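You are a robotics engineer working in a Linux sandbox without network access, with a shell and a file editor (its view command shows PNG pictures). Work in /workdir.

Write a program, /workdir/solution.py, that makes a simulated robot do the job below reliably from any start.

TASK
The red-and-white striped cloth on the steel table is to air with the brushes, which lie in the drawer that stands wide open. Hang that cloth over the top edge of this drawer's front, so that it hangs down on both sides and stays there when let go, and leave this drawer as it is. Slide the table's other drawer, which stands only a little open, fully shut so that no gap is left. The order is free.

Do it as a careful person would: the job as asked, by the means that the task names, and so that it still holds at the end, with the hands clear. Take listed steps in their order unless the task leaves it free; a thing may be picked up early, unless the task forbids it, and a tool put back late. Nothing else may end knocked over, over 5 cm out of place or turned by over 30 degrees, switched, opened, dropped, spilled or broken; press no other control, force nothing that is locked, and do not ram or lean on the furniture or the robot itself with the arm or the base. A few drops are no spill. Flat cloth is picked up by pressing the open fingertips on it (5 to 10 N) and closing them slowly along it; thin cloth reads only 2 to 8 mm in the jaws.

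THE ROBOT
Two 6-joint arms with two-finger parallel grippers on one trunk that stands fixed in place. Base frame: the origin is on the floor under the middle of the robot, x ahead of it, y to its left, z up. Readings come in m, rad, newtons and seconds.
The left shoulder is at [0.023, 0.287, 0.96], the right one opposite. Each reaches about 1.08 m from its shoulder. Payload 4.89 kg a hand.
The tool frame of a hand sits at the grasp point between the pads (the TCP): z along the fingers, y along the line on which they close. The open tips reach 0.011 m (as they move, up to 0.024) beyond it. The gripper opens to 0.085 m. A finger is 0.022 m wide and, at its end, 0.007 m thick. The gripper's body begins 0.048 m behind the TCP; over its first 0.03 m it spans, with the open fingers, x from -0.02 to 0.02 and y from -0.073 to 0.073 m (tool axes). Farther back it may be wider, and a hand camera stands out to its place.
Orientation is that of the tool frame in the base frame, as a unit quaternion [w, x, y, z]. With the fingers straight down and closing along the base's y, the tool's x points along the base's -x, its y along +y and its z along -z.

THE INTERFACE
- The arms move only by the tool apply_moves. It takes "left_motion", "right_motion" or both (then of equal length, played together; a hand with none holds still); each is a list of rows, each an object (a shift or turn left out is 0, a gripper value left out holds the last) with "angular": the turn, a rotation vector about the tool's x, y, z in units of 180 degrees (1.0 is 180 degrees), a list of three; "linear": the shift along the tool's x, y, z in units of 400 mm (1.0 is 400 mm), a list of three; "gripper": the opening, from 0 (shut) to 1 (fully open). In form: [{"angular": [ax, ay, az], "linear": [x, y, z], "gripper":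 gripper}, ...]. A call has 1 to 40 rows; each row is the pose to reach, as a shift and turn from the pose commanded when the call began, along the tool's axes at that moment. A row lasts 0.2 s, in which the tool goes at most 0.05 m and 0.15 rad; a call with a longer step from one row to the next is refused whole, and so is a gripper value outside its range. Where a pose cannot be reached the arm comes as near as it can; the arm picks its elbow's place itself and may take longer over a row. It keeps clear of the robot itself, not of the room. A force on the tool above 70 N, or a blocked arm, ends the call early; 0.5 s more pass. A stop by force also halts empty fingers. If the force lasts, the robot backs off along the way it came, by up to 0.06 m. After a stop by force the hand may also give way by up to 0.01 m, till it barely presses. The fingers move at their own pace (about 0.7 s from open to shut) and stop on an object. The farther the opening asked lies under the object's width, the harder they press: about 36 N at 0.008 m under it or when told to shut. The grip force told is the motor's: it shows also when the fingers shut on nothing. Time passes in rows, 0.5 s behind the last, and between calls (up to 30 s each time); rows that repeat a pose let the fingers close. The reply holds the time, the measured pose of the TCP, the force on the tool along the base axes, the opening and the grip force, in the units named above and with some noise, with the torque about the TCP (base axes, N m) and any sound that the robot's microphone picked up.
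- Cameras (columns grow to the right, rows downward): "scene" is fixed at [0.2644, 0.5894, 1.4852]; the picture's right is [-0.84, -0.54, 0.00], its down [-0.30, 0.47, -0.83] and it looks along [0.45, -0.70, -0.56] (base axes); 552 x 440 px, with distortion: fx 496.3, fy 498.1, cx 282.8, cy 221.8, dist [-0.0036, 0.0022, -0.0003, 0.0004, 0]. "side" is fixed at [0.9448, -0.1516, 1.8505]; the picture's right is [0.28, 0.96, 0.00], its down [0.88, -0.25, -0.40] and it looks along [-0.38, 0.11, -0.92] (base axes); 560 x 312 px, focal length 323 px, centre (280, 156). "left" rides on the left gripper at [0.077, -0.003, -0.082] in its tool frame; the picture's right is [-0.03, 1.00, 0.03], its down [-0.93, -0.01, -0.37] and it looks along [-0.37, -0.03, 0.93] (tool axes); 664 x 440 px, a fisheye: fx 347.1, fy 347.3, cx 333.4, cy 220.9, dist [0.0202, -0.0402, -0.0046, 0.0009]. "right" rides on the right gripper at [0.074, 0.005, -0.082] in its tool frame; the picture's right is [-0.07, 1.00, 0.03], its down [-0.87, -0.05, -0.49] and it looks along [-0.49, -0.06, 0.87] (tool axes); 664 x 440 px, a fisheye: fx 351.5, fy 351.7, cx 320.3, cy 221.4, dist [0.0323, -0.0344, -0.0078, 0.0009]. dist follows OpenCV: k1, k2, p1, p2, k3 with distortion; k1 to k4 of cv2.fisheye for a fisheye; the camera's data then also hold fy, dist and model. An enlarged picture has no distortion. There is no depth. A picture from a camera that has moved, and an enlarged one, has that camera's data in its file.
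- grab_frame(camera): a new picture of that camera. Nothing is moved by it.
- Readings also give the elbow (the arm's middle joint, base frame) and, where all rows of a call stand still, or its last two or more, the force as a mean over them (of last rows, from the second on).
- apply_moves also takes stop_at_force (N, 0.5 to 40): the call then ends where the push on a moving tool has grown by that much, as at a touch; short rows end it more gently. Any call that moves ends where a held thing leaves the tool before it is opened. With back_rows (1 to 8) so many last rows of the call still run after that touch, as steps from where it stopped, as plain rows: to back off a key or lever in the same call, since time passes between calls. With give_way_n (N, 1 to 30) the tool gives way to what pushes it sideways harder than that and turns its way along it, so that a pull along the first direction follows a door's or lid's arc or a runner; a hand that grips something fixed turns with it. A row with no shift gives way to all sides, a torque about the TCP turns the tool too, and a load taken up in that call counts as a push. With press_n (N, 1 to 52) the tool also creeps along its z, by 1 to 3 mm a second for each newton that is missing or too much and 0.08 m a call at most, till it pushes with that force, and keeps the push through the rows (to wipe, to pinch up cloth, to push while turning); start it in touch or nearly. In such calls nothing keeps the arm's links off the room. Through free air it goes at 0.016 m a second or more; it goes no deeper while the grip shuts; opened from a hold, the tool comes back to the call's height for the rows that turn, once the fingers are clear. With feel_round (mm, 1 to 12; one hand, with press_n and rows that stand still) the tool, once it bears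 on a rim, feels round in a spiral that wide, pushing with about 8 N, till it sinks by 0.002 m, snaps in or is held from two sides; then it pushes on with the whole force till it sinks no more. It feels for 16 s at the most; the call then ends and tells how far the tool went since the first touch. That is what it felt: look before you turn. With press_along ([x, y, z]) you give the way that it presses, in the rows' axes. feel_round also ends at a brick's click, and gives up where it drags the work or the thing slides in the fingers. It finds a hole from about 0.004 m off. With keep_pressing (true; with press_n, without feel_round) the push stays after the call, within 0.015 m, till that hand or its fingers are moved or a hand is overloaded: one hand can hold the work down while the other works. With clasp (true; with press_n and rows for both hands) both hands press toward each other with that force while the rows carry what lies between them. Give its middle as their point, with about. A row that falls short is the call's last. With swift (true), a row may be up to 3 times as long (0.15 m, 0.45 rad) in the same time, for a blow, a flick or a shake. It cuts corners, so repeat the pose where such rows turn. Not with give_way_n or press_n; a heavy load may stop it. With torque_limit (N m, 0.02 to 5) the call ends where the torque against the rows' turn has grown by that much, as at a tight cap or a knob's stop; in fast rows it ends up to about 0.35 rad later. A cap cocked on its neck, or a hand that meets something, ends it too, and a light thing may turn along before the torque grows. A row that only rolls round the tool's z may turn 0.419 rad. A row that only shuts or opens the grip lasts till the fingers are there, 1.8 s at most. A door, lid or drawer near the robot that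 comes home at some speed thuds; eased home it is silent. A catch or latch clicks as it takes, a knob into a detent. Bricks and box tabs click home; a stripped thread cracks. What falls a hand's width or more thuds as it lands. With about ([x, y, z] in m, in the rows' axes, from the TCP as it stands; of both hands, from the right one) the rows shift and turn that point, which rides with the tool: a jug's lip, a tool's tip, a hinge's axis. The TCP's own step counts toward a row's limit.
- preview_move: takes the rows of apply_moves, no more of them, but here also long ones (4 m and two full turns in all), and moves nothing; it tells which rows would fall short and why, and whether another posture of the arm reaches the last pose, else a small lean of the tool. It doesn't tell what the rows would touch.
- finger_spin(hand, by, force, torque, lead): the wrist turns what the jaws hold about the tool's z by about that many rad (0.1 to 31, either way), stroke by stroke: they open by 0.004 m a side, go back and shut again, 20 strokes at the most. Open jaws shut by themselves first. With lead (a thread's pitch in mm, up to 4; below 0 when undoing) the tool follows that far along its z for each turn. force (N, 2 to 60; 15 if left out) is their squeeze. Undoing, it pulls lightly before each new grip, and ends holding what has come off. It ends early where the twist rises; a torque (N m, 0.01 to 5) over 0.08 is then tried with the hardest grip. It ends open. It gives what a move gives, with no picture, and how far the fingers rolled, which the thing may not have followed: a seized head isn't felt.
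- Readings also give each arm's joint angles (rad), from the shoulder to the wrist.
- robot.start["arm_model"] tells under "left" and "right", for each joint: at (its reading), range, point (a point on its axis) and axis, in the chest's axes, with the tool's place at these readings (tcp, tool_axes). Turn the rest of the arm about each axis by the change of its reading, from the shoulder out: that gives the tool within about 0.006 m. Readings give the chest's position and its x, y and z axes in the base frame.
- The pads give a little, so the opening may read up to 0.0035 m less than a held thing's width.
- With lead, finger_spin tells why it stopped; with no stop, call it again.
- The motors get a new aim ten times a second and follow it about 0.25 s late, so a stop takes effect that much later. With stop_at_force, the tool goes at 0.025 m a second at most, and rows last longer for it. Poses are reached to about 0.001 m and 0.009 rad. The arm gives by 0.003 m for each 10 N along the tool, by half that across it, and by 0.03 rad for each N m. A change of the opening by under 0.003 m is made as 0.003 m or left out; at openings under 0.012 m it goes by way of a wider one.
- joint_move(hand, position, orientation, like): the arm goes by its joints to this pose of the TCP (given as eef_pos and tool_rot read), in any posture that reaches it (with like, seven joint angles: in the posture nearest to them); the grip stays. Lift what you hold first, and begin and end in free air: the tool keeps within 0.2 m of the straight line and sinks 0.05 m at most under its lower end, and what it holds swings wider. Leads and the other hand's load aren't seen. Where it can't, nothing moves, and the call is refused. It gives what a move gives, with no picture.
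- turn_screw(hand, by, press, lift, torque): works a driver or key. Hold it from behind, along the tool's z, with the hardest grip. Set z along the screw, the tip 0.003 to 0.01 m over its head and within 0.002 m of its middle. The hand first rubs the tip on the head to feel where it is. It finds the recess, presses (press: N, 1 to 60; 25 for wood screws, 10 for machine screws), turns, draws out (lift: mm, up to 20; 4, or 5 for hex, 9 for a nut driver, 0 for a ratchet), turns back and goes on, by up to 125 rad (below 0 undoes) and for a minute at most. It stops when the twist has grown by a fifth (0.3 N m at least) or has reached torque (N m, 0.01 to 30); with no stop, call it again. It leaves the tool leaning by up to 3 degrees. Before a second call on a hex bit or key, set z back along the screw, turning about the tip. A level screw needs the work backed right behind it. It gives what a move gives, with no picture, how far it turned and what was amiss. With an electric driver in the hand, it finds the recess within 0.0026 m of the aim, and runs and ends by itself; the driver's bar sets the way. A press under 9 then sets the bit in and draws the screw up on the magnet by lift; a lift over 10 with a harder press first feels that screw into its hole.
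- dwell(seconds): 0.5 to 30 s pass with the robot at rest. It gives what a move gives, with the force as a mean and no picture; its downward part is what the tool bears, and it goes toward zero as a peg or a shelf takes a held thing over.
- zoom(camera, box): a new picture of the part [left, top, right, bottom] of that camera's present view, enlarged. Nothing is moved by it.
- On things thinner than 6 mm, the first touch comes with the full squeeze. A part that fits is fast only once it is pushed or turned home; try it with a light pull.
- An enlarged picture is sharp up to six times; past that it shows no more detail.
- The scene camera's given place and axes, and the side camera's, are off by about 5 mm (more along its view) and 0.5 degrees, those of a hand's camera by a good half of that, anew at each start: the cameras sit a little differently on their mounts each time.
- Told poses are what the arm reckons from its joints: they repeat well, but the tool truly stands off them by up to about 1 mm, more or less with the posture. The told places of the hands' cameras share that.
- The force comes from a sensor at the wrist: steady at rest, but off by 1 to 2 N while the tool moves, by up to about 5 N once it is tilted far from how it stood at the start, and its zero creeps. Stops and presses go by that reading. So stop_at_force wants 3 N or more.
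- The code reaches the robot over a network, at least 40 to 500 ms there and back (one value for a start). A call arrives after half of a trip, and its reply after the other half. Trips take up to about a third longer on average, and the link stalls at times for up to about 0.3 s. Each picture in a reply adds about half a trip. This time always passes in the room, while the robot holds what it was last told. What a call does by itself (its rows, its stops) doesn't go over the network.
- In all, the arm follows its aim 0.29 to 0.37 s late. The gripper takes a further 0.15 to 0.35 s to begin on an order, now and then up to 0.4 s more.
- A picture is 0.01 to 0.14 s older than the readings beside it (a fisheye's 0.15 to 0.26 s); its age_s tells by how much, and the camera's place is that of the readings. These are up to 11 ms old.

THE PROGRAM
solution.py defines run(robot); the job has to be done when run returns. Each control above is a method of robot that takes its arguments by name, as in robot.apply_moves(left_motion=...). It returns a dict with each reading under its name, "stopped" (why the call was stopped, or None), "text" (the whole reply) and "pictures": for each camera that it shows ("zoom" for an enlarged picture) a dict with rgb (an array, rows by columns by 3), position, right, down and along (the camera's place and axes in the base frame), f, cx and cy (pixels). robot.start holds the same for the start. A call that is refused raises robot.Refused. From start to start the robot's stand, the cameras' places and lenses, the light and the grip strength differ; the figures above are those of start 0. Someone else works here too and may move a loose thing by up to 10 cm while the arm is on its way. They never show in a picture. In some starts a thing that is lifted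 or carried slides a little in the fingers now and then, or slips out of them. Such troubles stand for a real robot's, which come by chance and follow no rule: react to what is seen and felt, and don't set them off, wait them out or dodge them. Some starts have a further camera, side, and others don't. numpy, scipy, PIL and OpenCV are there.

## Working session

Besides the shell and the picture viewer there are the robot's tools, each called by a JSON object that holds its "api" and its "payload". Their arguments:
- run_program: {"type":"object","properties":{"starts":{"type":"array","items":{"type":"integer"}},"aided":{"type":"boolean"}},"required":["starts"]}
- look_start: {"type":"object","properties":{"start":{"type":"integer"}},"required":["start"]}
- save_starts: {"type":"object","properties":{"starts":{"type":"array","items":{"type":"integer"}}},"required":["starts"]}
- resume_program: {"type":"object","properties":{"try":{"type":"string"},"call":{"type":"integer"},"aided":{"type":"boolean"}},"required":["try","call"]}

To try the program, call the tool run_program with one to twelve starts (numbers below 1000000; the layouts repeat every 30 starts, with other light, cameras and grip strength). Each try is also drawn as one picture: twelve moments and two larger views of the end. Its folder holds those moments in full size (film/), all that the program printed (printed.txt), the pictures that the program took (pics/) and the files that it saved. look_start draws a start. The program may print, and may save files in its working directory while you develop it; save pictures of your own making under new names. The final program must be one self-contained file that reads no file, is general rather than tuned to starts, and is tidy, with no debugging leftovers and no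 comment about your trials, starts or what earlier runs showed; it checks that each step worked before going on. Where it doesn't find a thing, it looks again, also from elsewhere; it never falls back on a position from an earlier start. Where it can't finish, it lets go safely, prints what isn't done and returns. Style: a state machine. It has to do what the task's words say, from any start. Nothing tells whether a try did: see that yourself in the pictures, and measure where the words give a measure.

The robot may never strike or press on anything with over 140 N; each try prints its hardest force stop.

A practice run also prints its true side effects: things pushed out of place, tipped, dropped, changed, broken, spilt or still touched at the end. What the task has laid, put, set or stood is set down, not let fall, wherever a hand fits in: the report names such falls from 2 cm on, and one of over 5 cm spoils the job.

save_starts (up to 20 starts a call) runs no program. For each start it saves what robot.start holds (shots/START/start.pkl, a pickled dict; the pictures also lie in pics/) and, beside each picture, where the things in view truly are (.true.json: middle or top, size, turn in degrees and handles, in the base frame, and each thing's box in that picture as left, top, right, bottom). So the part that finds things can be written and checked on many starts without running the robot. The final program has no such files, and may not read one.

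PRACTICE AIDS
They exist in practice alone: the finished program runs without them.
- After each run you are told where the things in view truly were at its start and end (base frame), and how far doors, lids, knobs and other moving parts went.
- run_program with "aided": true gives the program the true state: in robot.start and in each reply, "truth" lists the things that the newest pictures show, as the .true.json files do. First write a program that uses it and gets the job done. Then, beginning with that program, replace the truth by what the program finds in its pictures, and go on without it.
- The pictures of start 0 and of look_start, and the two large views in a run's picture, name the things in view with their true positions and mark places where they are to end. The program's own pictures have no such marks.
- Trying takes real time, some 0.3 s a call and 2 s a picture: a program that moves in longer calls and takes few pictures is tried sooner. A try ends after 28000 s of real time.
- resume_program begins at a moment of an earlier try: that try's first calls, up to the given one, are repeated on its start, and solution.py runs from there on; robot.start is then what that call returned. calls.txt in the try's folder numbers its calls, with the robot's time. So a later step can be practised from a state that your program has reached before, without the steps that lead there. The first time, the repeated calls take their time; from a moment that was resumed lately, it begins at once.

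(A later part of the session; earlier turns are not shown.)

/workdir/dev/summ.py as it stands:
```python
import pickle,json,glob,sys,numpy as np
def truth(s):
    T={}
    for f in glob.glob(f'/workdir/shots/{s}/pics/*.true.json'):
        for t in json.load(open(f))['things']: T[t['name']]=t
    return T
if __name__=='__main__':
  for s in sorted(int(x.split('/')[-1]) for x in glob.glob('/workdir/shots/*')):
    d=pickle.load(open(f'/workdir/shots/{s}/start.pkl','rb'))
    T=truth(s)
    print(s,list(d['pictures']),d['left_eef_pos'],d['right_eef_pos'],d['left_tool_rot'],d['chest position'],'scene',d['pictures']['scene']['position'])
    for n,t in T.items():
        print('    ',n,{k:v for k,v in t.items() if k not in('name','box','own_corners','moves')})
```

View /workdir/pics/sheet_scene0.png

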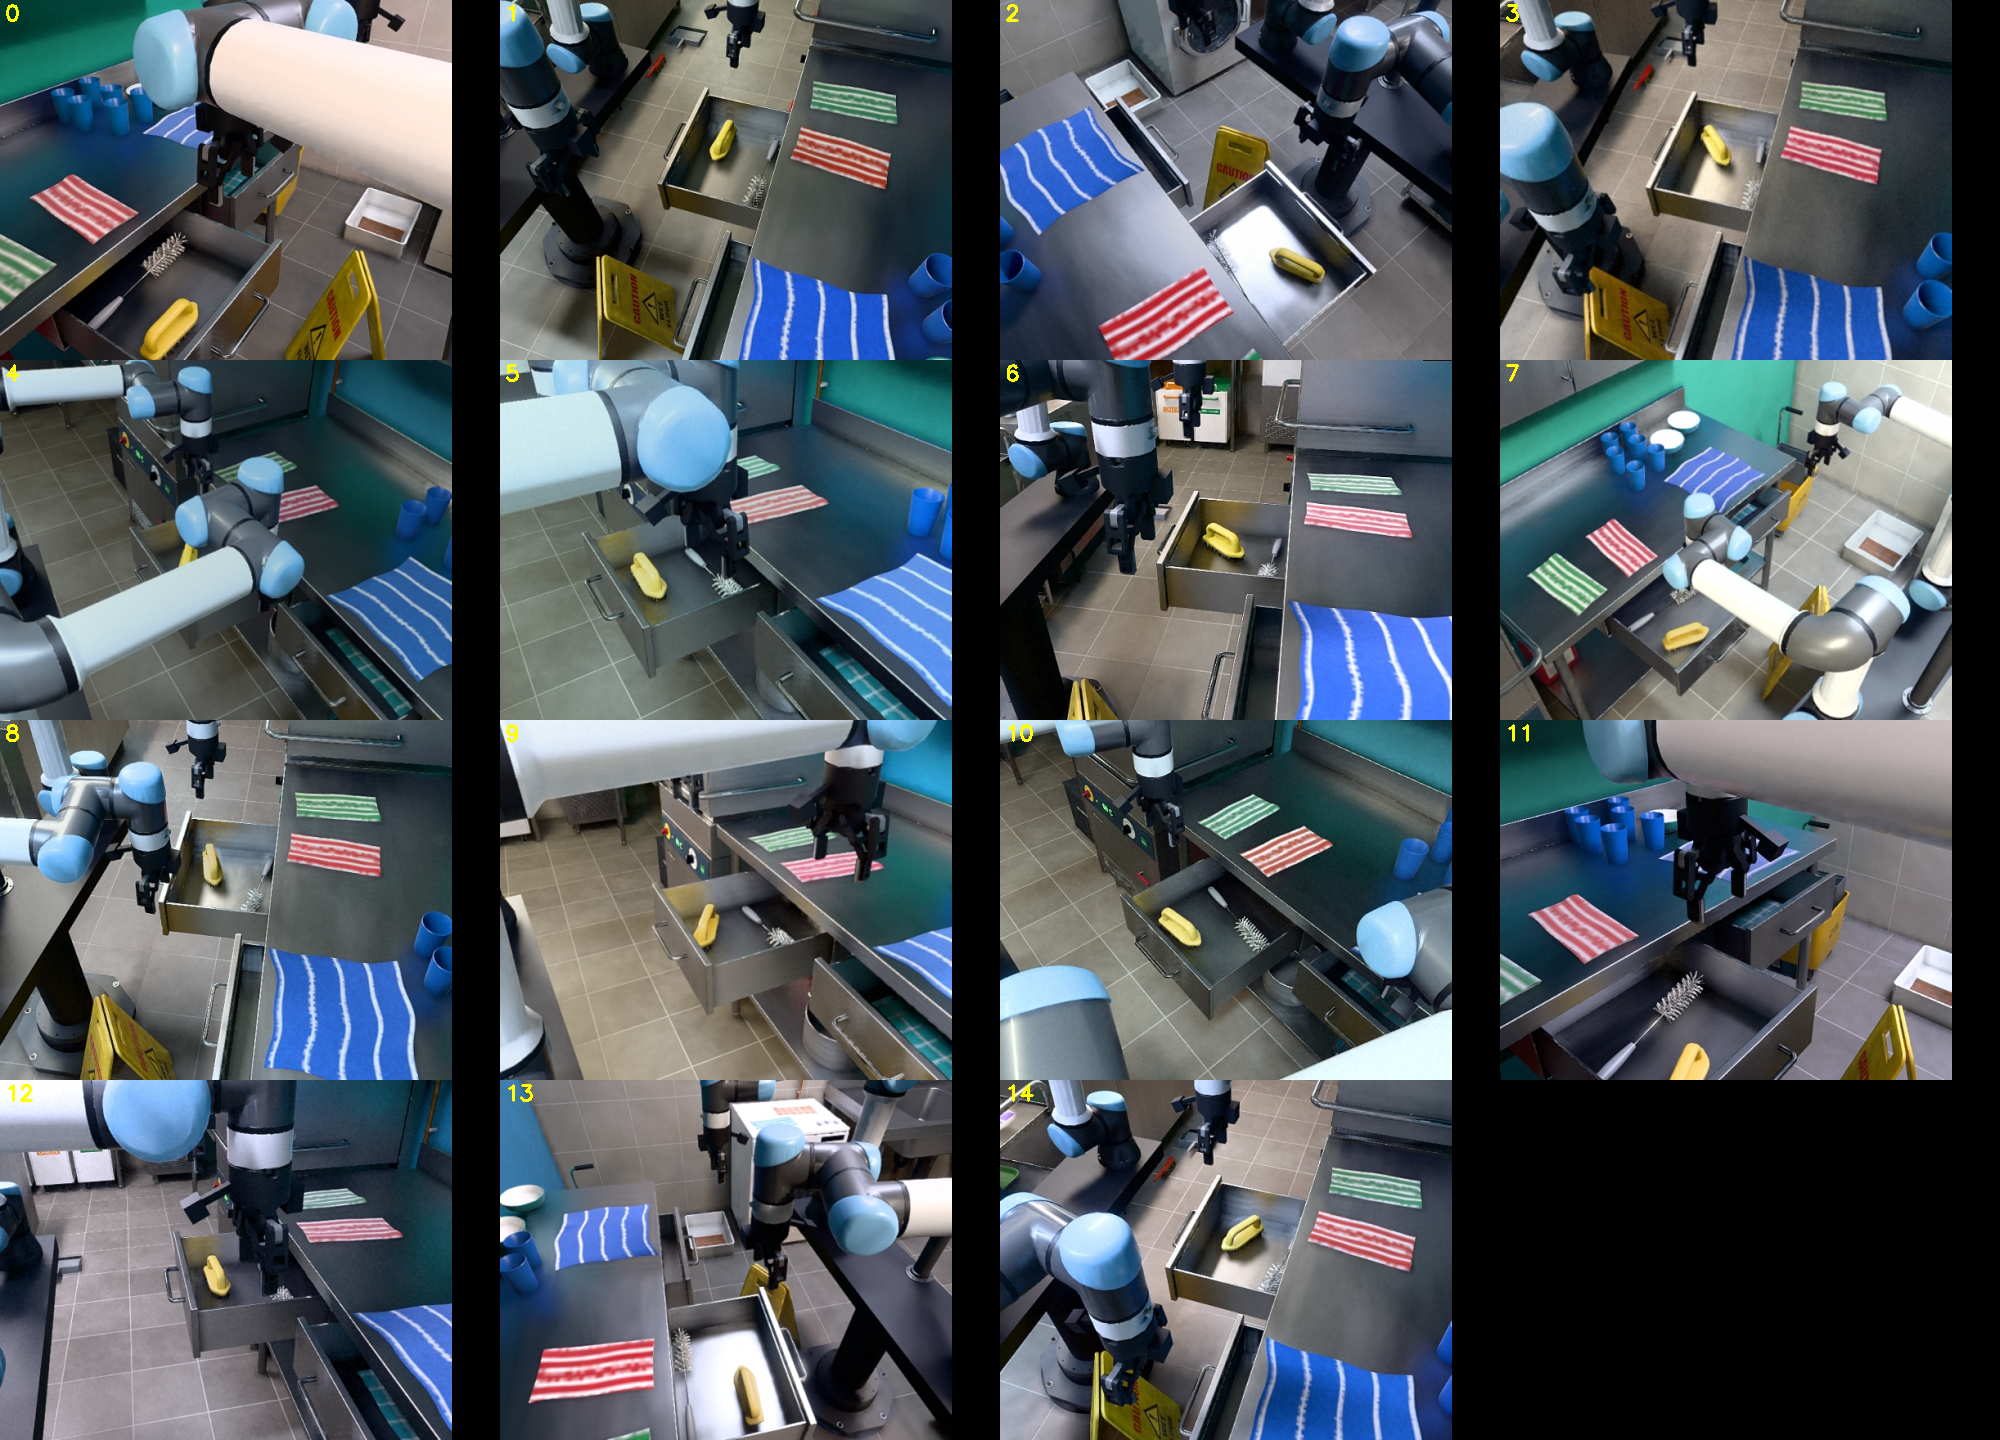

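View /workdir/pics/sheet_left1.png

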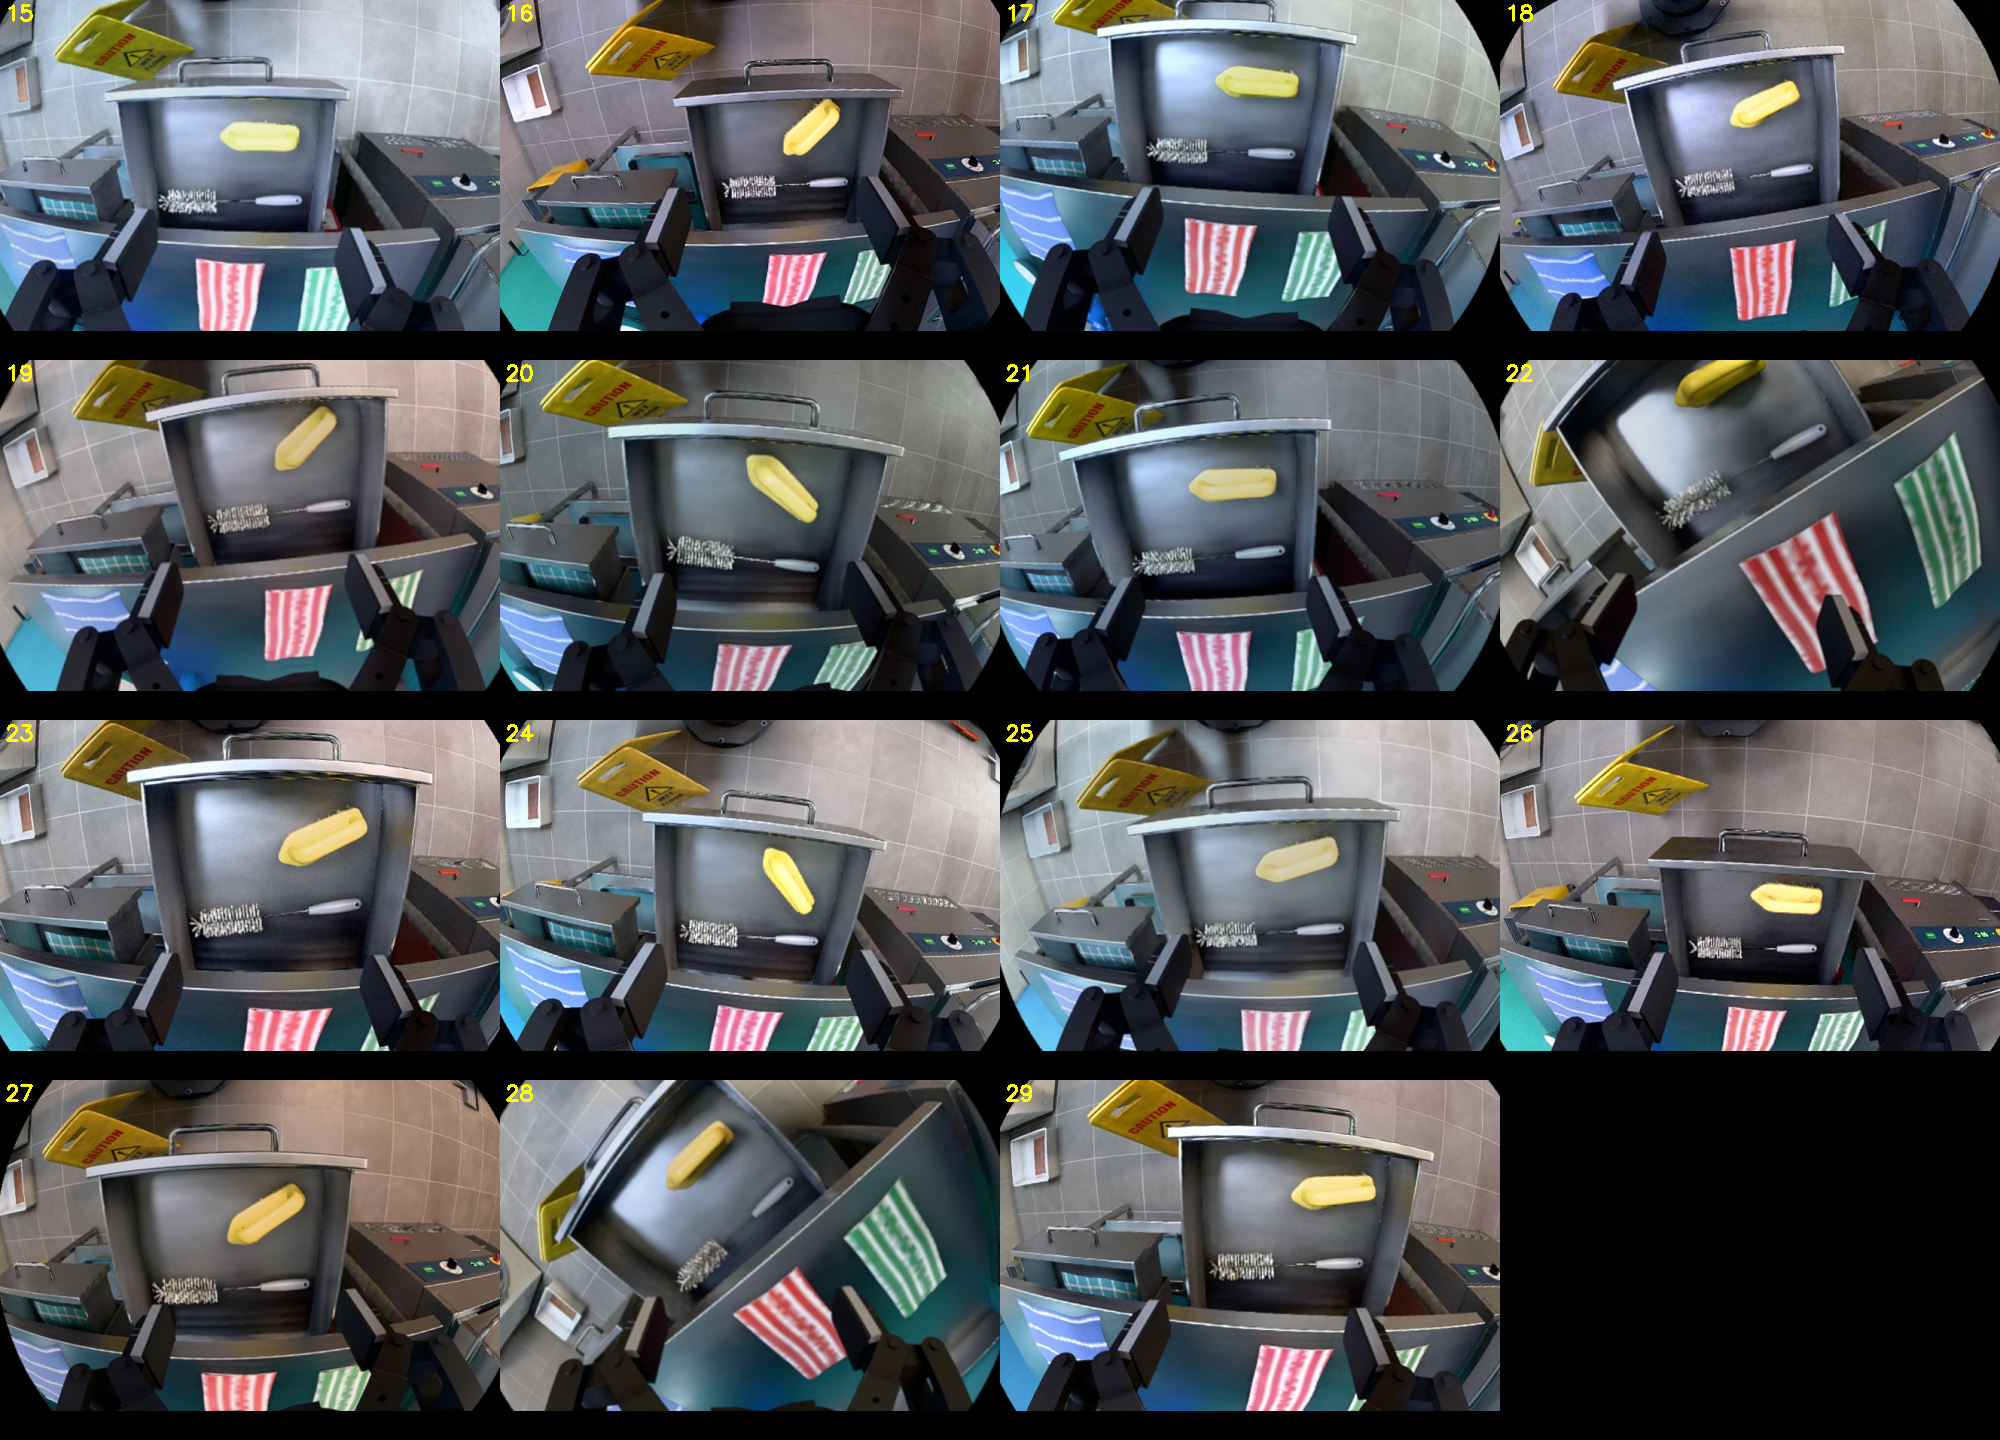

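View /workdir/pics/sheet_right1.png

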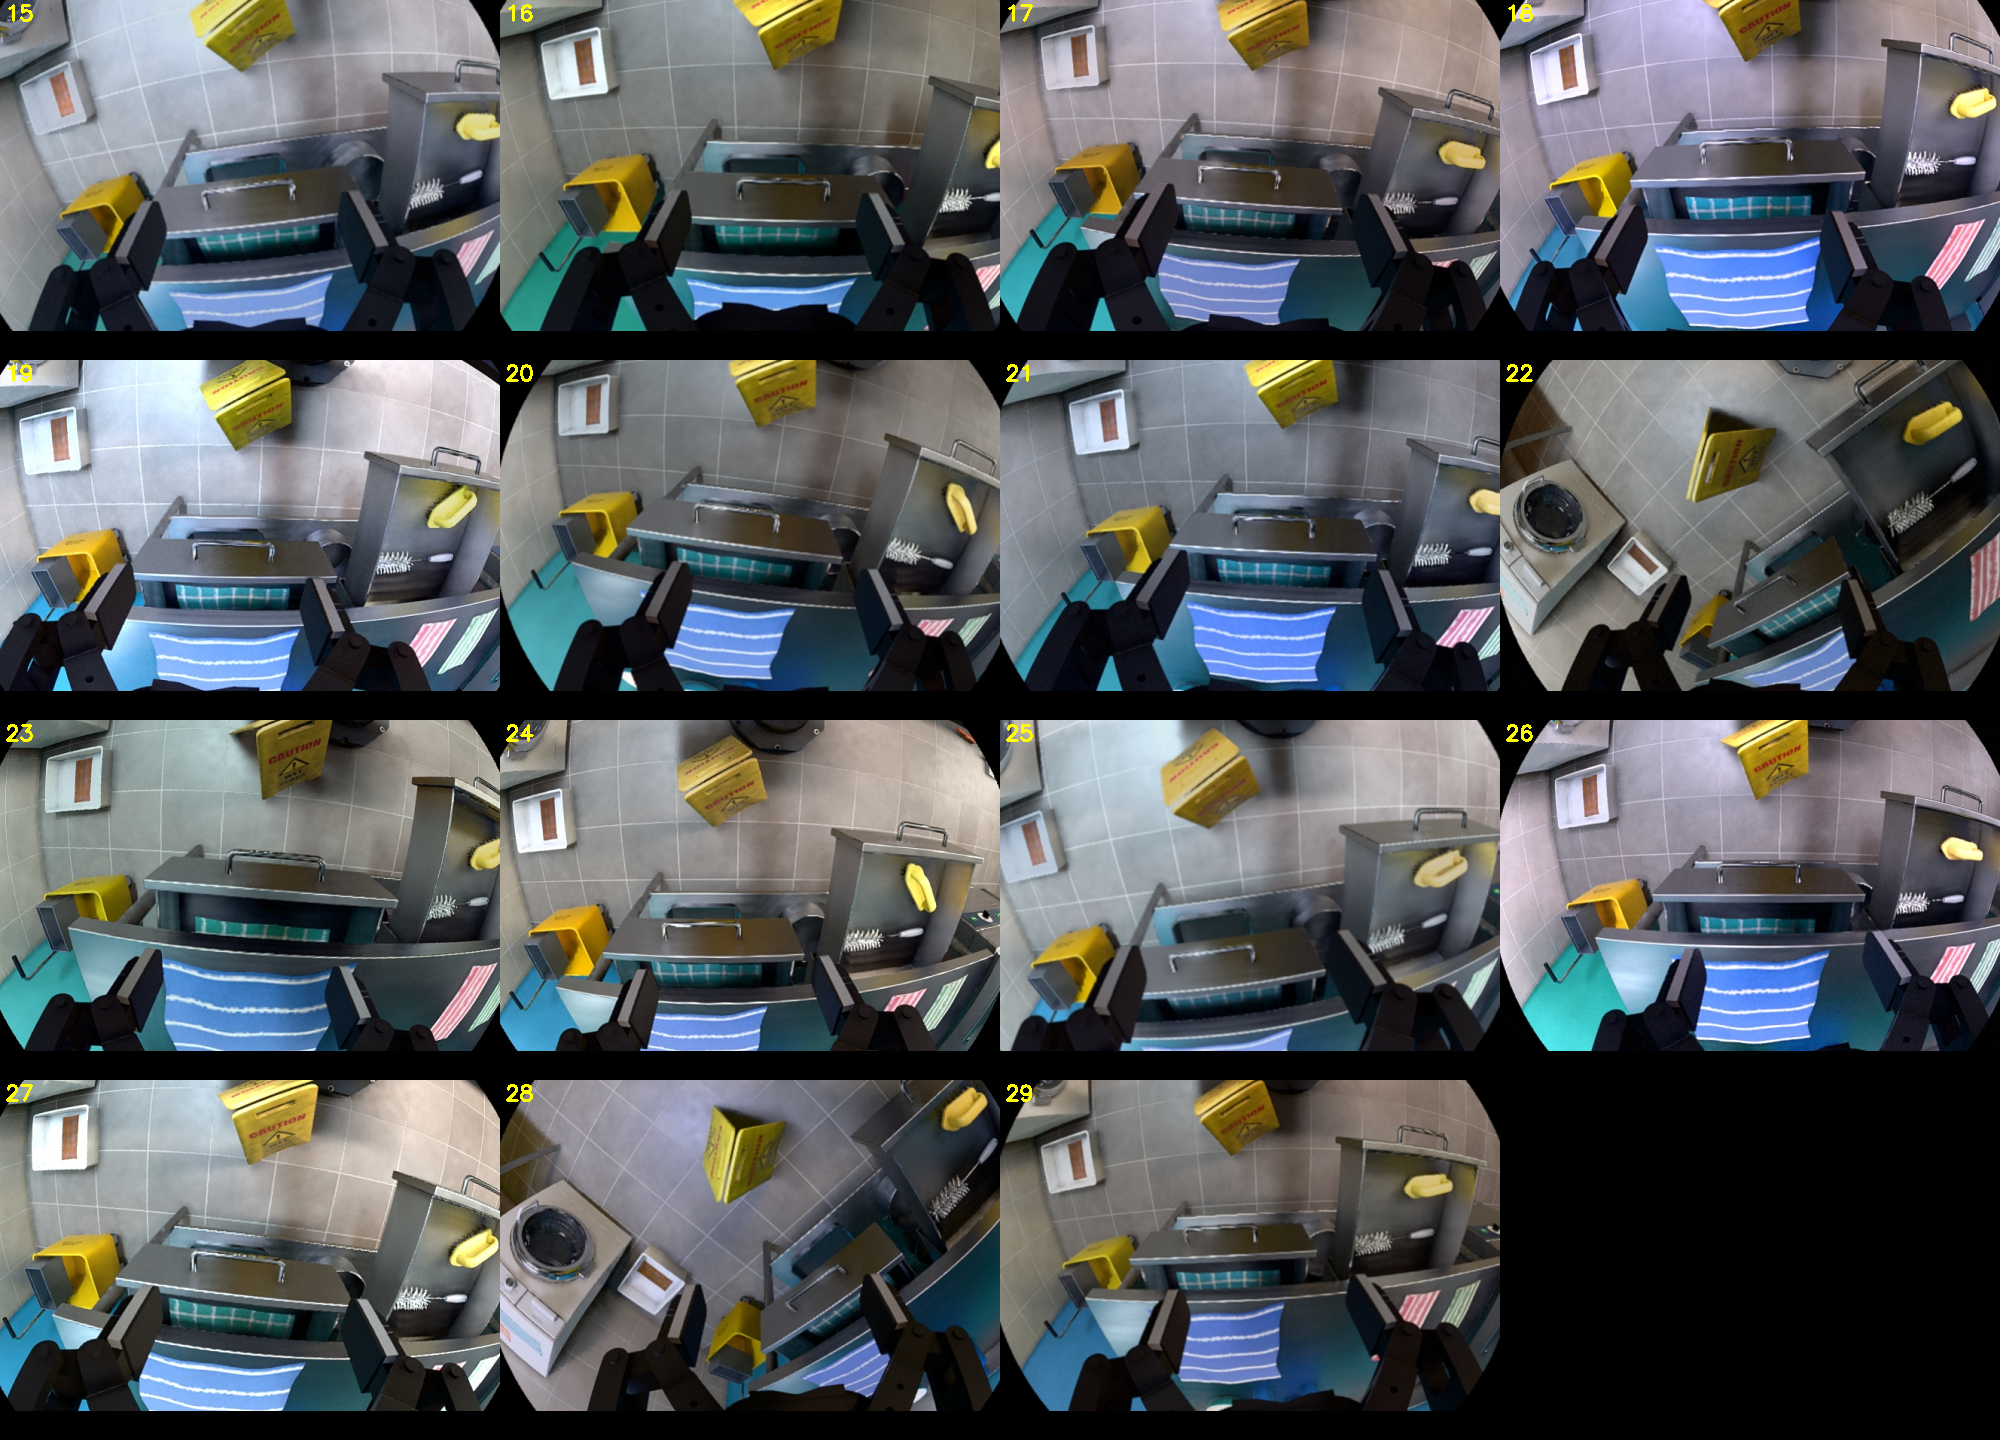

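{"api": "look_start", "payload": {"start": 22}}

```text
t: 0.0
left_eef_pos: [0.5661, 0.2201, 1.105]
left_tool_rot: [0.001, 0.0, 1.0, 0.0]
left_contact_force: [0.0, 0.0, 0.0]
left_ft_torque: [0.0, 0.0, 0.0]
left_opening: 0.085
left_finger_force: 0.1
left_joint angles: [0.127, 0.086, 0.0, 1.578, 1.665, 1.571, 0.127]
left_elbow: [0.0959, 0.408, 1.3832]
right_eef_pos: [0.5279, -0.1878, 1.1353]
right_tool_rot: [-0.001, 0.001, 1.0, 0.0]
right_contact_force: [0.0, 0.0, 0.0]
right_ft_torque: [0.0, 0.0, 0.0]
right_opening: 0.085
right_finger_force: 0.1
right_joint angles: [0.201, 0.031, 0.0, 1.559, 1.588, 1.571, 0.202]
right_elbow: [0.071, -0.4109, 1.385]
chest position: [0.0, -0.0001, 0.9601]
chest axes: [[1.0, -0.0003, 0.0], [0.0003, 1.0, 0.0], [0.0, 0.0, 1.0]]
pictures: runs/003_start22/pics/000_scene.png, runs/003_start22/pics/000_right.png, runs/003_start22/pics/000_left.png, runs/003_start22/pics/000_side.png
```

```bash
ls /workdir /workdir/pics
```

```text
/workdir:
dev
pics
runs
shots
start0

/workdir/pics:
sheet_left0.png
sheet_left1.png
sheet_right0.png
sheet_right1.png
sheet_scene0.png
sheet_scene1.png
sheet_side0.png
sheet_side1.png
```

```bash
cd /workdir && cat > dev/cam.py <<'E'
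import numpy as np,cv2,pickle,json,glob,sys
sys.path.insert(0,'/workdir/dev')
from summ import truth
def project(p,P):
    P=np.asarray(P,float)
    d=P-np.asarray(p['position'])
    x,y,z=d@np.asarray(p['right']),d@np.asarray(p['down']),d@np.asarray(p['along'])
    fx=p['f'];fy=p.get('fy',fx);m=p.get('model')
    if m=='fisheye':
        r=np.hypot(x,y)+1e-12;t=np.arctan2(r,z);k=p['dist'];t2=t*t
        s=t*(1+t2*(k[0]+t2*(k[1]+t2*(k[2]+t2*k[3]))))/r
        a,b=x*s,y*s;ok=t<1.25
    else:
        ok=z>0.01;z=np.where(ok,z,1);a,b=x/z,y/z
        if m=='radial':
            k1,k2,p1,p2,k3=p['dist'];r2=a*a+b*b;g=1+r2*(k1+r2*(k2+r2*k3));ok=ok&(r2<1.5)
            a,b=a*g+2*p1*a*b+p2*(r2+2*a*a),b*g+p1*(r2+2*b*b)+2*p2*a*b
    uv=np.stack([a*fx+p['cx'],b*fy+p['cy']],-1)
    return np.where(ok[...,None],uv,-1e4)
def frame_from_truth(T):
    """origin: brush drawer's shut centre xy, z of drawer centre; returns origin, yaw, now"""
    a,b=T['brush drawer'],T['towel drawer']
    d=np.array(a['centre'])-np.array(b['centre'])
    du=-(a['now']-b['now'])
    yaw=np.arctan2(d[1],d[0])-np.arctan2(0.5,du)
    u=np.array([np.cos(yaw),np.sin(yaw),0]);v=np.array([-u[1],u[0],0])
    o=(np.array(a['centre'])+u*a['now']+np.array(b['centre'])+u*b['now']+0.5*v)/2
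    o[2]=(o[2]+a['handles'][0][2]-0.0353)/2
    return o,yaw,a['now']
def Rz(a): return np.array([[np.cos(a),-np.sin(a),0],[np.sin(a),np.cos(a),0],[0,0,1]])
def load(s): return pickle.load(open(f'/workdir/shots/{s}/start.pkl','rb'))
def loadpic(f):
    p=json.load(open(f.replace('.png','.json')));p={k:(np.array(v) if isinstance(v,list) else v) for k,v in p.items()}
    p['rgb']=cv2.imread(f)[...,::-1].copy();return p
if __name__=='__main__':
    for s in range(30):
        T=truth(s)
        if 'brush drawer' not in T: continue
        o,yaw,now=frame_from_truth(T);R=Rz(yaw)
        f=lambda P:np.round((np.array(P)-o)@R,3)
        print(s,np.round(o,3),round(np.degrees(yaw),1),now,'cloth',f(T['glass cloth']['centre']),f(T['glass cloth']['own_corners'][0]),'brush',f(T['scrubbing brush']['centre'])+[now,0,0],round(T['scrubbing brush']['yaw']-np.degrees(yaw)))
E
python3 dev/cam.py
```

```text
0 [0.981 0.117 0.754] -0.9 0.2832 cloth [0.001 0.003 0.148] [-0.126  0.079  0.148] brush [-0.0318  0.064   0.    ] -90
1 [0.968 0.234 0.75 ] 5.0 0.33 cloth [0.01  0.233 0.148] [-0.126  0.29   0.148] brush [-0.04   0.075  0.   ] -95
2 [0.992 0.142 0.748] -4.4 0.33 cloth [0.001 0.002 0.149] [-0.127  0.079  0.148] brush [-0.032  0.058  0.   ] -66
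3 [0.922 0.094 0.749] -5.0 0.33 cloth [0.001 0.003 0.149] [-0.127  0.079  0.148] brush [-0.027  0.073  0.   ] -48
4 [0.936 0.274 0.752] 4.1 0.33 cloth [0.    0.002 0.149] [-0.128  0.079  0.148] brush [-0.019  0.059  0.   ] -124
5 [0.978 0.047 0.752] -5.1 0.322 cloth [0.001 0.003 0.148] [-0.126  0.079  0.148] brush [-0.032  0.064  0.   ] -90
6 [0.969 0.148 0.751] -0.5 0.33 cloth [0.001 0.003 0.149] [-0.127  0.079  0.148] brush [-0.027  0.068  0.   ] -39
7 [0.96  0.274 0.747] 3.7 0.33 cloth [0.001 0.003 0.149] [-0.127  0.078  0.148] brush [-0.029  0.05   0.   ] -116
8 [0.884 0.278 0.761] 6.1 0.33 cloth [0.    0.003 0.148] [-0.128  0.079  0.147] brush [-0.041  0.058  0.   ] -73
9 [0.957 0.102 0.743] -4.9 0.33 cloth [0.001 0.002 0.149] [-0.126  0.079  0.148] brush [-0.038  0.067  0.   ] -124
10 [0.968 0.13  0.761] 0.0 0.33 cloth [0.001 0.003 0.148] [-0.127  0.079  0.148] brush [-0.042  0.063  0.   ] -82
11 [0.978 0.091 0.745] -3.4 0.33 cloth [0.    0.003 0.148] [-0.126  0.078  0.148] brush [-0.043  0.059  0.   ] -65
12 [0.986 0.135 0.744] -4.3 0.33 cloth [0.001 0.003 0.149] [-0.126  0.079  0.148] brush [-0.039  0.069  0.   ] -86
13 [0.952 0.123 0.753] -3.9 0.3201 cloth [0.    0.003 0.149] [-0.127  0.079  0.148] brush [-0.0329  0.064   0.    ] -90
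14 [0.928 0.18  0.745] 0.8 0.33 cloth [0.001 0.003 0.149] [-0.126  0.078  0.148] brush [-0.017  0.063  0.   ] -121
17 [0.982 0.197 0.746] -1.1 0.3152 cloth [0.001 0.003 0.149] [-0.127  0.079  0.148] brush [-0.0318  0.063   0.    ] -90
18 [0.897 0.228 0.75 ] 3.8 0.33 cloth [0.001 0.002 0.149] [-0.126  0.079  0.148] brush [-0.037  0.062  0.   ] -70
19 [0.918 0.26  0.751] 3.8 0.33 cloth [0.001 0.002 0.149] [-0.127  0.079  0.148] brush [-0.043  0.056  0.   ] -47
20 [0.985 0.033 0.751] -6.2 0.33 cloth [0.001 0.003 0.148] [-0.127  0.079  0.147] brush [-0.036  0.051  0.   ] -128
21 [0.962 0.211 0.747] 3.7 0.3078 cloth [0.001 0.003 0.149] [-0.127  0.079  0.148] brush [-0.0322  0.063   0.    ] -90
22 [0.724 0.351 0.758] 39.8 0.33 cloth [0.011 0.233 0.149] [-0.126  0.291  0.148] brush [-0.027  0.051  0.   ] -95
23 [0.911 0.173 0.748] 1.2 0.33 cloth [0.001 0.002 0.149] [-0.126  0.079  0.148] brush [-0.026  0.069  0.   ] -63
24 [0.99  0.131 0.753] -4.8 0.33 cloth [-0.     0.003  0.149] [-0.127  0.079  0.148] brush [-0.023  0.064  0.   ] -138
25 [0.971 0.21  0.752] 4.7 0.33 cloth [0.    0.002 0.149] [-0.127  0.079  0.148] brush [-0.038  0.057  0.   ] -73
27 [0.991 0.145 0.748] -3.2 0.33 cloth [0.    0.003 0.148] [-0.127  0.079  0.148] brush [-0.031  0.069  0.   ] -55
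28 [0.766 0.351 0.75 ] 42.4 0.3105 cloth [0.01  0.232 0.148] [-0.127  0.29   0.147] brush [-0.0315  0.063   0.    ] -90
29 [0.933 0.169 0.75 ] -1.7 0.33 cloth [0.001 0.002 0.148] [-0.126  0.078  0.148] brush [-0.041  0.068  0.   ] -77
```

```bash
cd /workdir && cat > dev/sweep.py <<'E'
from cam import *
S=[]
for s in range(30):
    T=truth(s)
    if 'brush drawer' in T: S.append((load(s),)+frame_from_truth(T))
def samp(p,P):
    uv=project(p,P).astype(np.float32)
    g=p['rgb'].astype(np.float32)
    return cv2.remap(g,uv[...,0],uv[...,1],cv2.INTER_LINEAR,borderValue=(np.nan,)*3)
# u-z cross-section: edge energy of lines along v
def section(vs,us,zs,rel):
    acc=np.zeros((len(zs),len(us)));n=np.zeros_like(acc)
    for d,o,yaw,now in S:
        for c,p in d['pictures'].items():
            g=cv2.GaussianBlur(np.log(p['rgb'].astype(np.float32).mean(2)+15),(0,0),0.6)
            m=np.hypot(cv2.Sobel(g,cv2.CV_32F,1,0),cv2.Sobel(g,cv2.CV_32F,0,1))/8
            vals=[]
            for v in vs:
                U,Z=np.meshgrid(us,zs);P=np.stack([U-(now if rel else 0),U*0+v,Z],-1)@Rz(yaw).T+o
                uv=project(p,P).astype(np.float32)
                vals.append(cv2.remap(m,uv[...,0],uv[...,1],cv2.INTER_LINEAR,borderValue=np.nan))
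            val=np.median(vals,0);ok=np.isfinite(val)
            acc[ok]+=np.minimum(val[ok],0.2);n+=ok
    return acc/np.maximum(n,1)
us=np.arange(-0.32,-0.08,0.0005);zs=np.arange(0.18,-0.1,-0.0005)
out=[]
for vs,rel in[(np.linspace(-0.05,0.05,7),True),(np.linspace(-0.55,-0.45,7),False),(np.linspace(-0.15,-0.08,7),False)]:
    a=section(vs,us,zs,rel);im=cv2.applyColorMap((a/a.max()*255).astype(np.uint8),cv2.COLORMAP_INFERNO)
    for i in range(0,len(us),40): cv2.line(im,(i,0),(i,8),(255,255,255));cv2.putText(im,'%d'%round(us[i]*1000),(i-14,20),0,0.33,(255,255,255))
    for i in range(0,len(zs),40): cv2.line(im,(0,i),(8,i),(255,255,255));cv2.putText(im,'%d'%round(zs[i]*1000),(10,i+4),0,0.35,(255,255,255))
    out.append(im)
    from scipy.ndimage import maximum_filter
    pk=np.argwhere((a==maximum_filter(a,13))&(a>0.45*a.max()))
    print([(round(us[j],4).item(),round(zs[i],4).item(),round(a[i,j],3).item()) for i,j in pk])
cv2.imwrite('/workdir/pics/section.png',np.hstack(out))
E
cd dev && python3 sweep.py
```

```text
[(-0.179, 0.1795, 0.077), (-0.1735, 0.1735, 0.085), (-0.171, 0.1675, 0.084), (-0.1365, 0.163, 0.095), (-0.172, 0.1605, 0.084), (-0.1725, 0.1535, 0.082), (-0.1775, 0.153, 0.076), (-0.138, 0.1495, 0.1), (-0.18, 0.1455, 0.076), (-0.18, 0.136, 0.075), (-0.1525, 0.1355, 0.088), (-0.136, 0.1325, 0.113), (-0.1355, 0.126, 0.112), (-0.181, 0.124, 0.078), (-0.1855, 0.1145, 0.083), (-0.1505, 0.097, 0.121), (-0.133, 0.0865, 0.145), (-0.1475, 0.079, 0.106), (-0.1465, 0.067, 0.104), (-0.14, 0.067, 0.102), (-0.184, 0.0535, 0.151), (-0.152, 0.0375, 0.077), (-0.1265, 0.0365, 0.097), (-0.155, 0.03, 0.077), (-0.1845, 0.0275, 0.166), (-0.13, 0.0275, 0.093), (-0.155, 0.021, 0.077), (-0.131, 0.0205, 0.092), (-0.1295, 0.013, 0.091), (-0.1225, 0.006, 0.091), (-0.1905, 0.0055, 0.146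), (-0.14, 0.005, 0.084), (-0.122, 0.0015, 0.09), (-0.1265, -0.0, 0.085), (-0.1365, -0.0065, 0.081), (-0.121, -0.009, 0.09), (-0.137, -0.012, 0.081), (-0.1885, -0.0125, 0.138), (-0.127, -0.016, 0.083), (-0.189, -0.0185, 0.135), (-0.137, -0.02, 0.08), (-0.1195, -0.0215, 0.088), (-0.1265, -0.027, 0.084), (-0.134, -0.0295, 0.08), (-0.133, -0.033, 0.08), (-0.1845, -0.0345, 0.115), (-0.127, -0.041, 0.083), (-0.186, -0.0415, 0.113), (-0.132, -0.0435, 0.082), (-0.1915, -0.044, 0.111), (-0.127, -0.045, 0.083), (-0.127, -0.05, 0.082), (-0.1925, -0.055, 0.107), (-0.1305, -0.0575, 0.082), (-0.1495, -0.0615, 0.079), (-0.1335, -0.0685, 0.085), (-0.133, -0.0735, 0.085), (-0.128, -0.077, 0.082), (-0.1325, -0.084, 0.087), (-0.1255, -0.086, 0.08), (-0.1475, -0.0865, 0.084), (-0.122, -0.095, 0.078), (-0.143, -0.0995, 0.085)]
[(-0.2935, 0.18, 0.073), (-0.286, 0.18, 0.073), (-0.2085, 0.18, 0.108), (-0.303, 0.179, 0.073), (-0.1685, 0.177, 0.085), (-0.291, 0.1755, 0.074), (-0.255, 0.1755, 0.082), (-0.27, 0.175, 0.078), (-0.2555, 0.1685, 0.083), (-0.234, 0.1665, 0.076), (-0.2595, 0.165, 0.084), (-0.265, 0.1645, 0.083), (-0.2205, 0.163, 0.083), (-0.299, 0.162, 0.072), (-0.24, 0.1585, 0.073), (-0.128, 0.156, 0.106), (-0.281, 0.1545, 0.084), (-0.222, 0.154, 0.081), (-0.26, 0.1535, 0.09), (-0.226, 0.152, 0.08), (-0.2915, 0.15, 0.073), (-0.229, 0.145, 0.077), (-0.2825, 0.144, 0.078), (-0.242, 0.143, 0.084), (-0.221, 0.142, 0.081), (-0.1695, 0.142, 0.156), (-0.1225, 0.1395, 0.112), (-0.27, 0.139, 0.095), (-0.1175, 0.1355, 0.115), (-0.26, 0.135, 0.106), (-0.2195, 0.135, 0.08), (-0.242, 0.1325, 0.08), (-0.197, 0.132, 0.075), (-0.265, 0.1315, 0.099), (-0.23, 0.1295, 0.088), (-0.105, 0.1235, 0.093), (-0.1915, 0.121, 0.078), (-0.2655, 0.1165, 0.102), (-0.2235, 0.113, 0.081), (-0.2455, 0.1105, 0.114), (-0.219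, 0.11, 0.08), (-0.1365, 0.1085, 0.1), (-0.175, 0.1035, 0.109), (-0.204, 0.101, 0.08), (-0.1905, 0.1005, 0.072), (-0.2205, 0.099, 0.079), (-0.235, 0.096, 0.135), (-0.164, 0.096, 0.099), (-0.2495, 0.0915, 0.119), (-0.233, 0.0905, 0.135), (-0.193, 0.0905, 0.078), (-0.163, 0.0905, 0.098), (-0.1735, 0.088, 0.094), (-0.206, 0.0845, 0.083), (-0.1605, 0.084, 0.098), (-0.1055, 0.0825, 0.087), (-0.172, 0.0795, 0.091), (-0.178, 0.0785, 0.092), (-0.156, 0.076, 0.1), (-0.099, 0.0755, 0.087), (-0.2395, 0.075, 0.125), (-0.2305, 0.0735, 0.115), (-0.198, 0.071, 0.079), (-0.1935, 0.0705, 0.077), (-0.1395, 0.0695, 0.098), (-0.0935, 0.069, 0.087), (-0.1795, 0.0685, 0.087), (-0.2275, 0.067, 0.116), (-0.2075, 0.067, 0.086), (-0.148, 0.0665, 0.104), (-0.1895, 0.065, 0.078), (-0.2095, 0.0595, 0.09), (-0.19, 0.059, 0.08), (-0.228, 0.0585, 0.114), (-0.186, 0.0585, 0.08), (-0.218, 0.058, 0.099), (-0.14, 0.0525, 0.112), (-0.1935, 0.052, 0.077), (-0.2195, 0.047, 0.1), (-0.18, 0.047, 0.087), (-0.19, 0.0465, 0.077), (-0.1405, 0.036, 0.113), (-0.1815, 0.0355, 0.084), (-0.288, 0.0345, 0.154), (-0.0805, 0.0335, 0.071), (-0.131, 0.031, 0.111), (-0.1545, 0.029, 0.07), (-0.1375, 0.028, 0.111), (-0.171, 0.0275, 0.073), (-0.13, 0.0255, 0.112), (-0.194, 0.023, 0.087), (-0.182, 0.0215, 0.081), (-0.1295, 0.0175, 0.111), (-0.195, 0.014, 0.084), (-0.0845, 0.0115, 0.075), (-0.1195, 0.0105, 0.105), (-0.183, 0.0085, 0.088), (-0.275, 0.0045, 0.123), (-0.121, 0.0045, 0.106), (-0.184, -0.002, 0.087), (-0.2675, -0.008, 0.116), (-0.104, -0.012, 0.099), (-0.1675, -0.0175, 0.072), (-0.1355, -0.018, 0.119), (-0.1305, -0.025, 0.121), (-0.094, -0.026, 0.105), (-0.2545, -0.027, 0.116), (-0.1445, -0.03, 0.086), (-0.1585, -0.0315, 0.075), (-0.1245, -0.0335, 0.122), (-0.0875, -0.034, 0.103), (-0.255, -0.0385, 0.115), (-0.153, -0.0385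, 0.073), (-0.1365, -0.04, 0.092), (-0.1175, -0.0415, 0.12), (-0.256, -0.046, 0.118), (-0.254, -0.0505, 0.117), (-0.146, -0.052, 0.082), (-0.1265, -0.0535, 0.084), (-0.276, -0.054, 0.076), (-0.122, -0.057, 0.084), (-0.2505, -0.059, 0.116), (-0.1265, -0.059, 0.084), (-0.2725, -0.061, 0.077), (-0.1375, -0.0635, 0.086), (-0.1155, -0.065, 0.083), (-0.2585, -0.071, 0.084), (-0.132, -0.0715, 0.083), (-0.262, -0.0775, 0.084), (-0.0915, -0.082, 0.099), (-0.1, -0.084, 0.094), (-0.087, -0.0845, 0.099), (-0.2375, -0.086, 0.088), (-0.26, -0.0865, 0.083), (-0.2535, -0.088, 0.083), (-0.2325, -0.0935, 0.088), (-0.2525, -0.098, 0.085), (-0.0845, -0.099, 0.096), (-0.239, -0.0995, 0.083), (-0.114, -0.0995, 0.076)]
[(-0.2735, 0.18, 0.062), (-0.244, 0.1795, 0.067), (-0.251, 0.179, 0.064), (-0.2315, 0.179, 0.063), (-0.3135, 0.178, 0.06), (-0.277, 0.1765, 0.065), (-0.2725, 0.169, 0.065), (-0.2415, 0.168, 0.064), (-0.234, 0.168, 0.07), (-0.2205, 0.1645, 0.065), (-0.292, 0.164, 0.06), (-0.2735, 0.164, 0.063), (-0.317, 0.163, 0.064), (-0.2405, 0.163, 0.064), (-0.228, 0.161, 0.068), (-0.29, 0.16, 0.06), (-0.3055, 0.1595, 0.06), (-0.2805, 0.159, 0.06), (-0.3015, 0.157, 0.06), (-0.314, 0.1565, 0.063), (-0.268, 0.1555, 0.061), (-0.2815, 0.154, 0.061), (-0.2215, 0.154, 0.07), (-0.3055, 0.153, 0.063), (-0.175, 0.153, 0.122), (-0.2855, 0.1515, 0.061), (-0.2325, 0.1515, 0.065), (-0.316, 0.151, 0.061), (-0.217, 0.1485, 0.068), (-0.3065, 0.1445, 0.064), (-0.2435, 0.144, 0.06), (-0.288, 0.1435, 0.063), (-0.2805, 0.1435, 0.063), (-0.2675, 0.1435, 0.065), (-0.2955, 0.1425, 0.069), (-0.235, 0.1425, 0.061), (-0.1665, 0.1425, 0.124), (-0.2235, 0.1415, 0.064), (-0.231, 0.139, 0.06), (-0.309, 0.138, 0.063), (-0.273, 0.136, 0.064), (-0.2665, 0.1355, 0.066), (-0.3, 0.1335, 0.066), (-0.246, 0.132, 0.06), (-0.287, 0.13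, 0.07), (-0.263, 0.1295, 0.067), (-0.2225, 0.1285, 0.06), (-0.213, 0.1285, 0.061), (-0.3, 0.123, 0.065), (-0.2845, 0.1225, 0.074), (-0.2575, 0.122, 0.066), (-0.245, 0.122, 0.06), (-0.225, 0.1175, 0.059), (-0.2835, 0.1155, 0.076), (-0.273, 0.115, 0.076), (-0.271, 0.1115, 0.077), (-0.2815, 0.111, 0.076), (-0.1715, 0.1015, 0.109), (-0.275, 0.101, 0.08), (-0.1835, 0.101, 0.073), (-0.215, 0.1005, 0.064), (-0.2625, 0.0975, 0.083), (-0.257, 0.0965, 0.083), (-0.2135, 0.096, 0.065), (-0.2675, 0.0925, 0.085), (-0.206, 0.0885, 0.066), (-0.256, 0.0855, 0.093), (-0.203, 0.082, 0.065), (-0.2535, 0.079, 0.095), (-0.191, 0.075, 0.063), (-0.1835, 0.075, 0.06), (-0.245, 0.074, 0.1), (-0.1555, 0.073, 0.087), (-0.2365, 0.064, 0.108), (-0.1755, 0.0595, 0.06), (-0.183, 0.0585, 0.061), (-0.2495, 0.057, 0.104), (-0.1755, 0.056, 0.06), (-0.176, 0.0505, 0.06), (-0.135, 0.049, 0.082), (-0.2405, 0.047, 0.105), (-0.2235, 0.04, 0.122), (-0.2095, 0.04, 0.129), (-0.146, 0.039, 0.062), (-0.1775, 0.0365, 0.062), (-0.123, 0.0355, 0.083), (-0.205, 0.035, 0.132), (-0.1455, 0.0335, 0.061), (-0.117, 0.0285, 0.083), (-0.232, 0.0255, 0.112), (-0.2115, 0.0255, 0.131), (-0.1985, 0.0255, 0.128), (-0.144, 0.024, 0.061), (-0.1125, 0.023, 0.085), (-0.207, 0.0205, 0.13), (-0.1395, 0.0165, 0.061), (-0.203, 0.0155, 0.13), (-0.2295, 0.014, 0.112), (-0.1965, 0.013, 0.13), (-0.1965, 0.005, 0.128), (-0.222, 0.004, 0.113), (-0.093, 0.001, 0.076), (-0.196, -0.0015, 0.126), (-0.2235, -0.0065, 0.108), (-0.2035, -0.0105, 0.119), (-0.219, -0.013, 0.107), (-0.1895, -0.0135, 0.117), (-0.2, -0.0265, 0.112), (-0.196, -0.0265, 0.113), (-0.168, -0.028, 0.089), (-0.148, -0.0365, 0.066), (-0.147, -0.0405, 0.067), (-0.1645, -0.043, 0.086), (-0.14, -0.044, 0.065), (-0.159, -0.051, 0.085), (-0.14, -0.0545, 0.066), (-0.132, -0.0555, 0.063),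 (-0.195, -0.056, 0.089), (-0.1545, -0.0575, 0.084), (-0.1935, -0.0635, 0.087), (-0.1815, -0.0655, 0.088), (-0.158, -0.066, 0.076), (-0.134, -0.066, 0.066), (-0.173, -0.0685, 0.084), (-0.117, -0.0705, 0.061), (-0.1575, -0.071, 0.077), (-0.143, -0.075, 0.077), (-0.1285, -0.0765, 0.067), (-0.105, -0.077, 0.06), (-0.126, -0.0805, 0.067), (-0.106, -0.0825, 0.059), (-0.167, -0.083, 0.077), (-0.1485, -0.0845, 0.072), (-0.1415, -0.0865, 0.073), (-0.19, -0.087, 0.073), (-0.1355, -0.0885, 0.076), (-0.145, -0.0925, 0.073), (-0.1005, -0.0935, 0.059), (-0.0935, -0.0935, 0.059), (-0.154, -0.095, 0.073), (-0.1315, -0.095, 0.075), (-0.184, -0.0985, 0.072), (-0.149, -0.0985, 0.074), (-0.123, -0.0985, 0.073), (-0.112, -0.0985, 0.063)]
```

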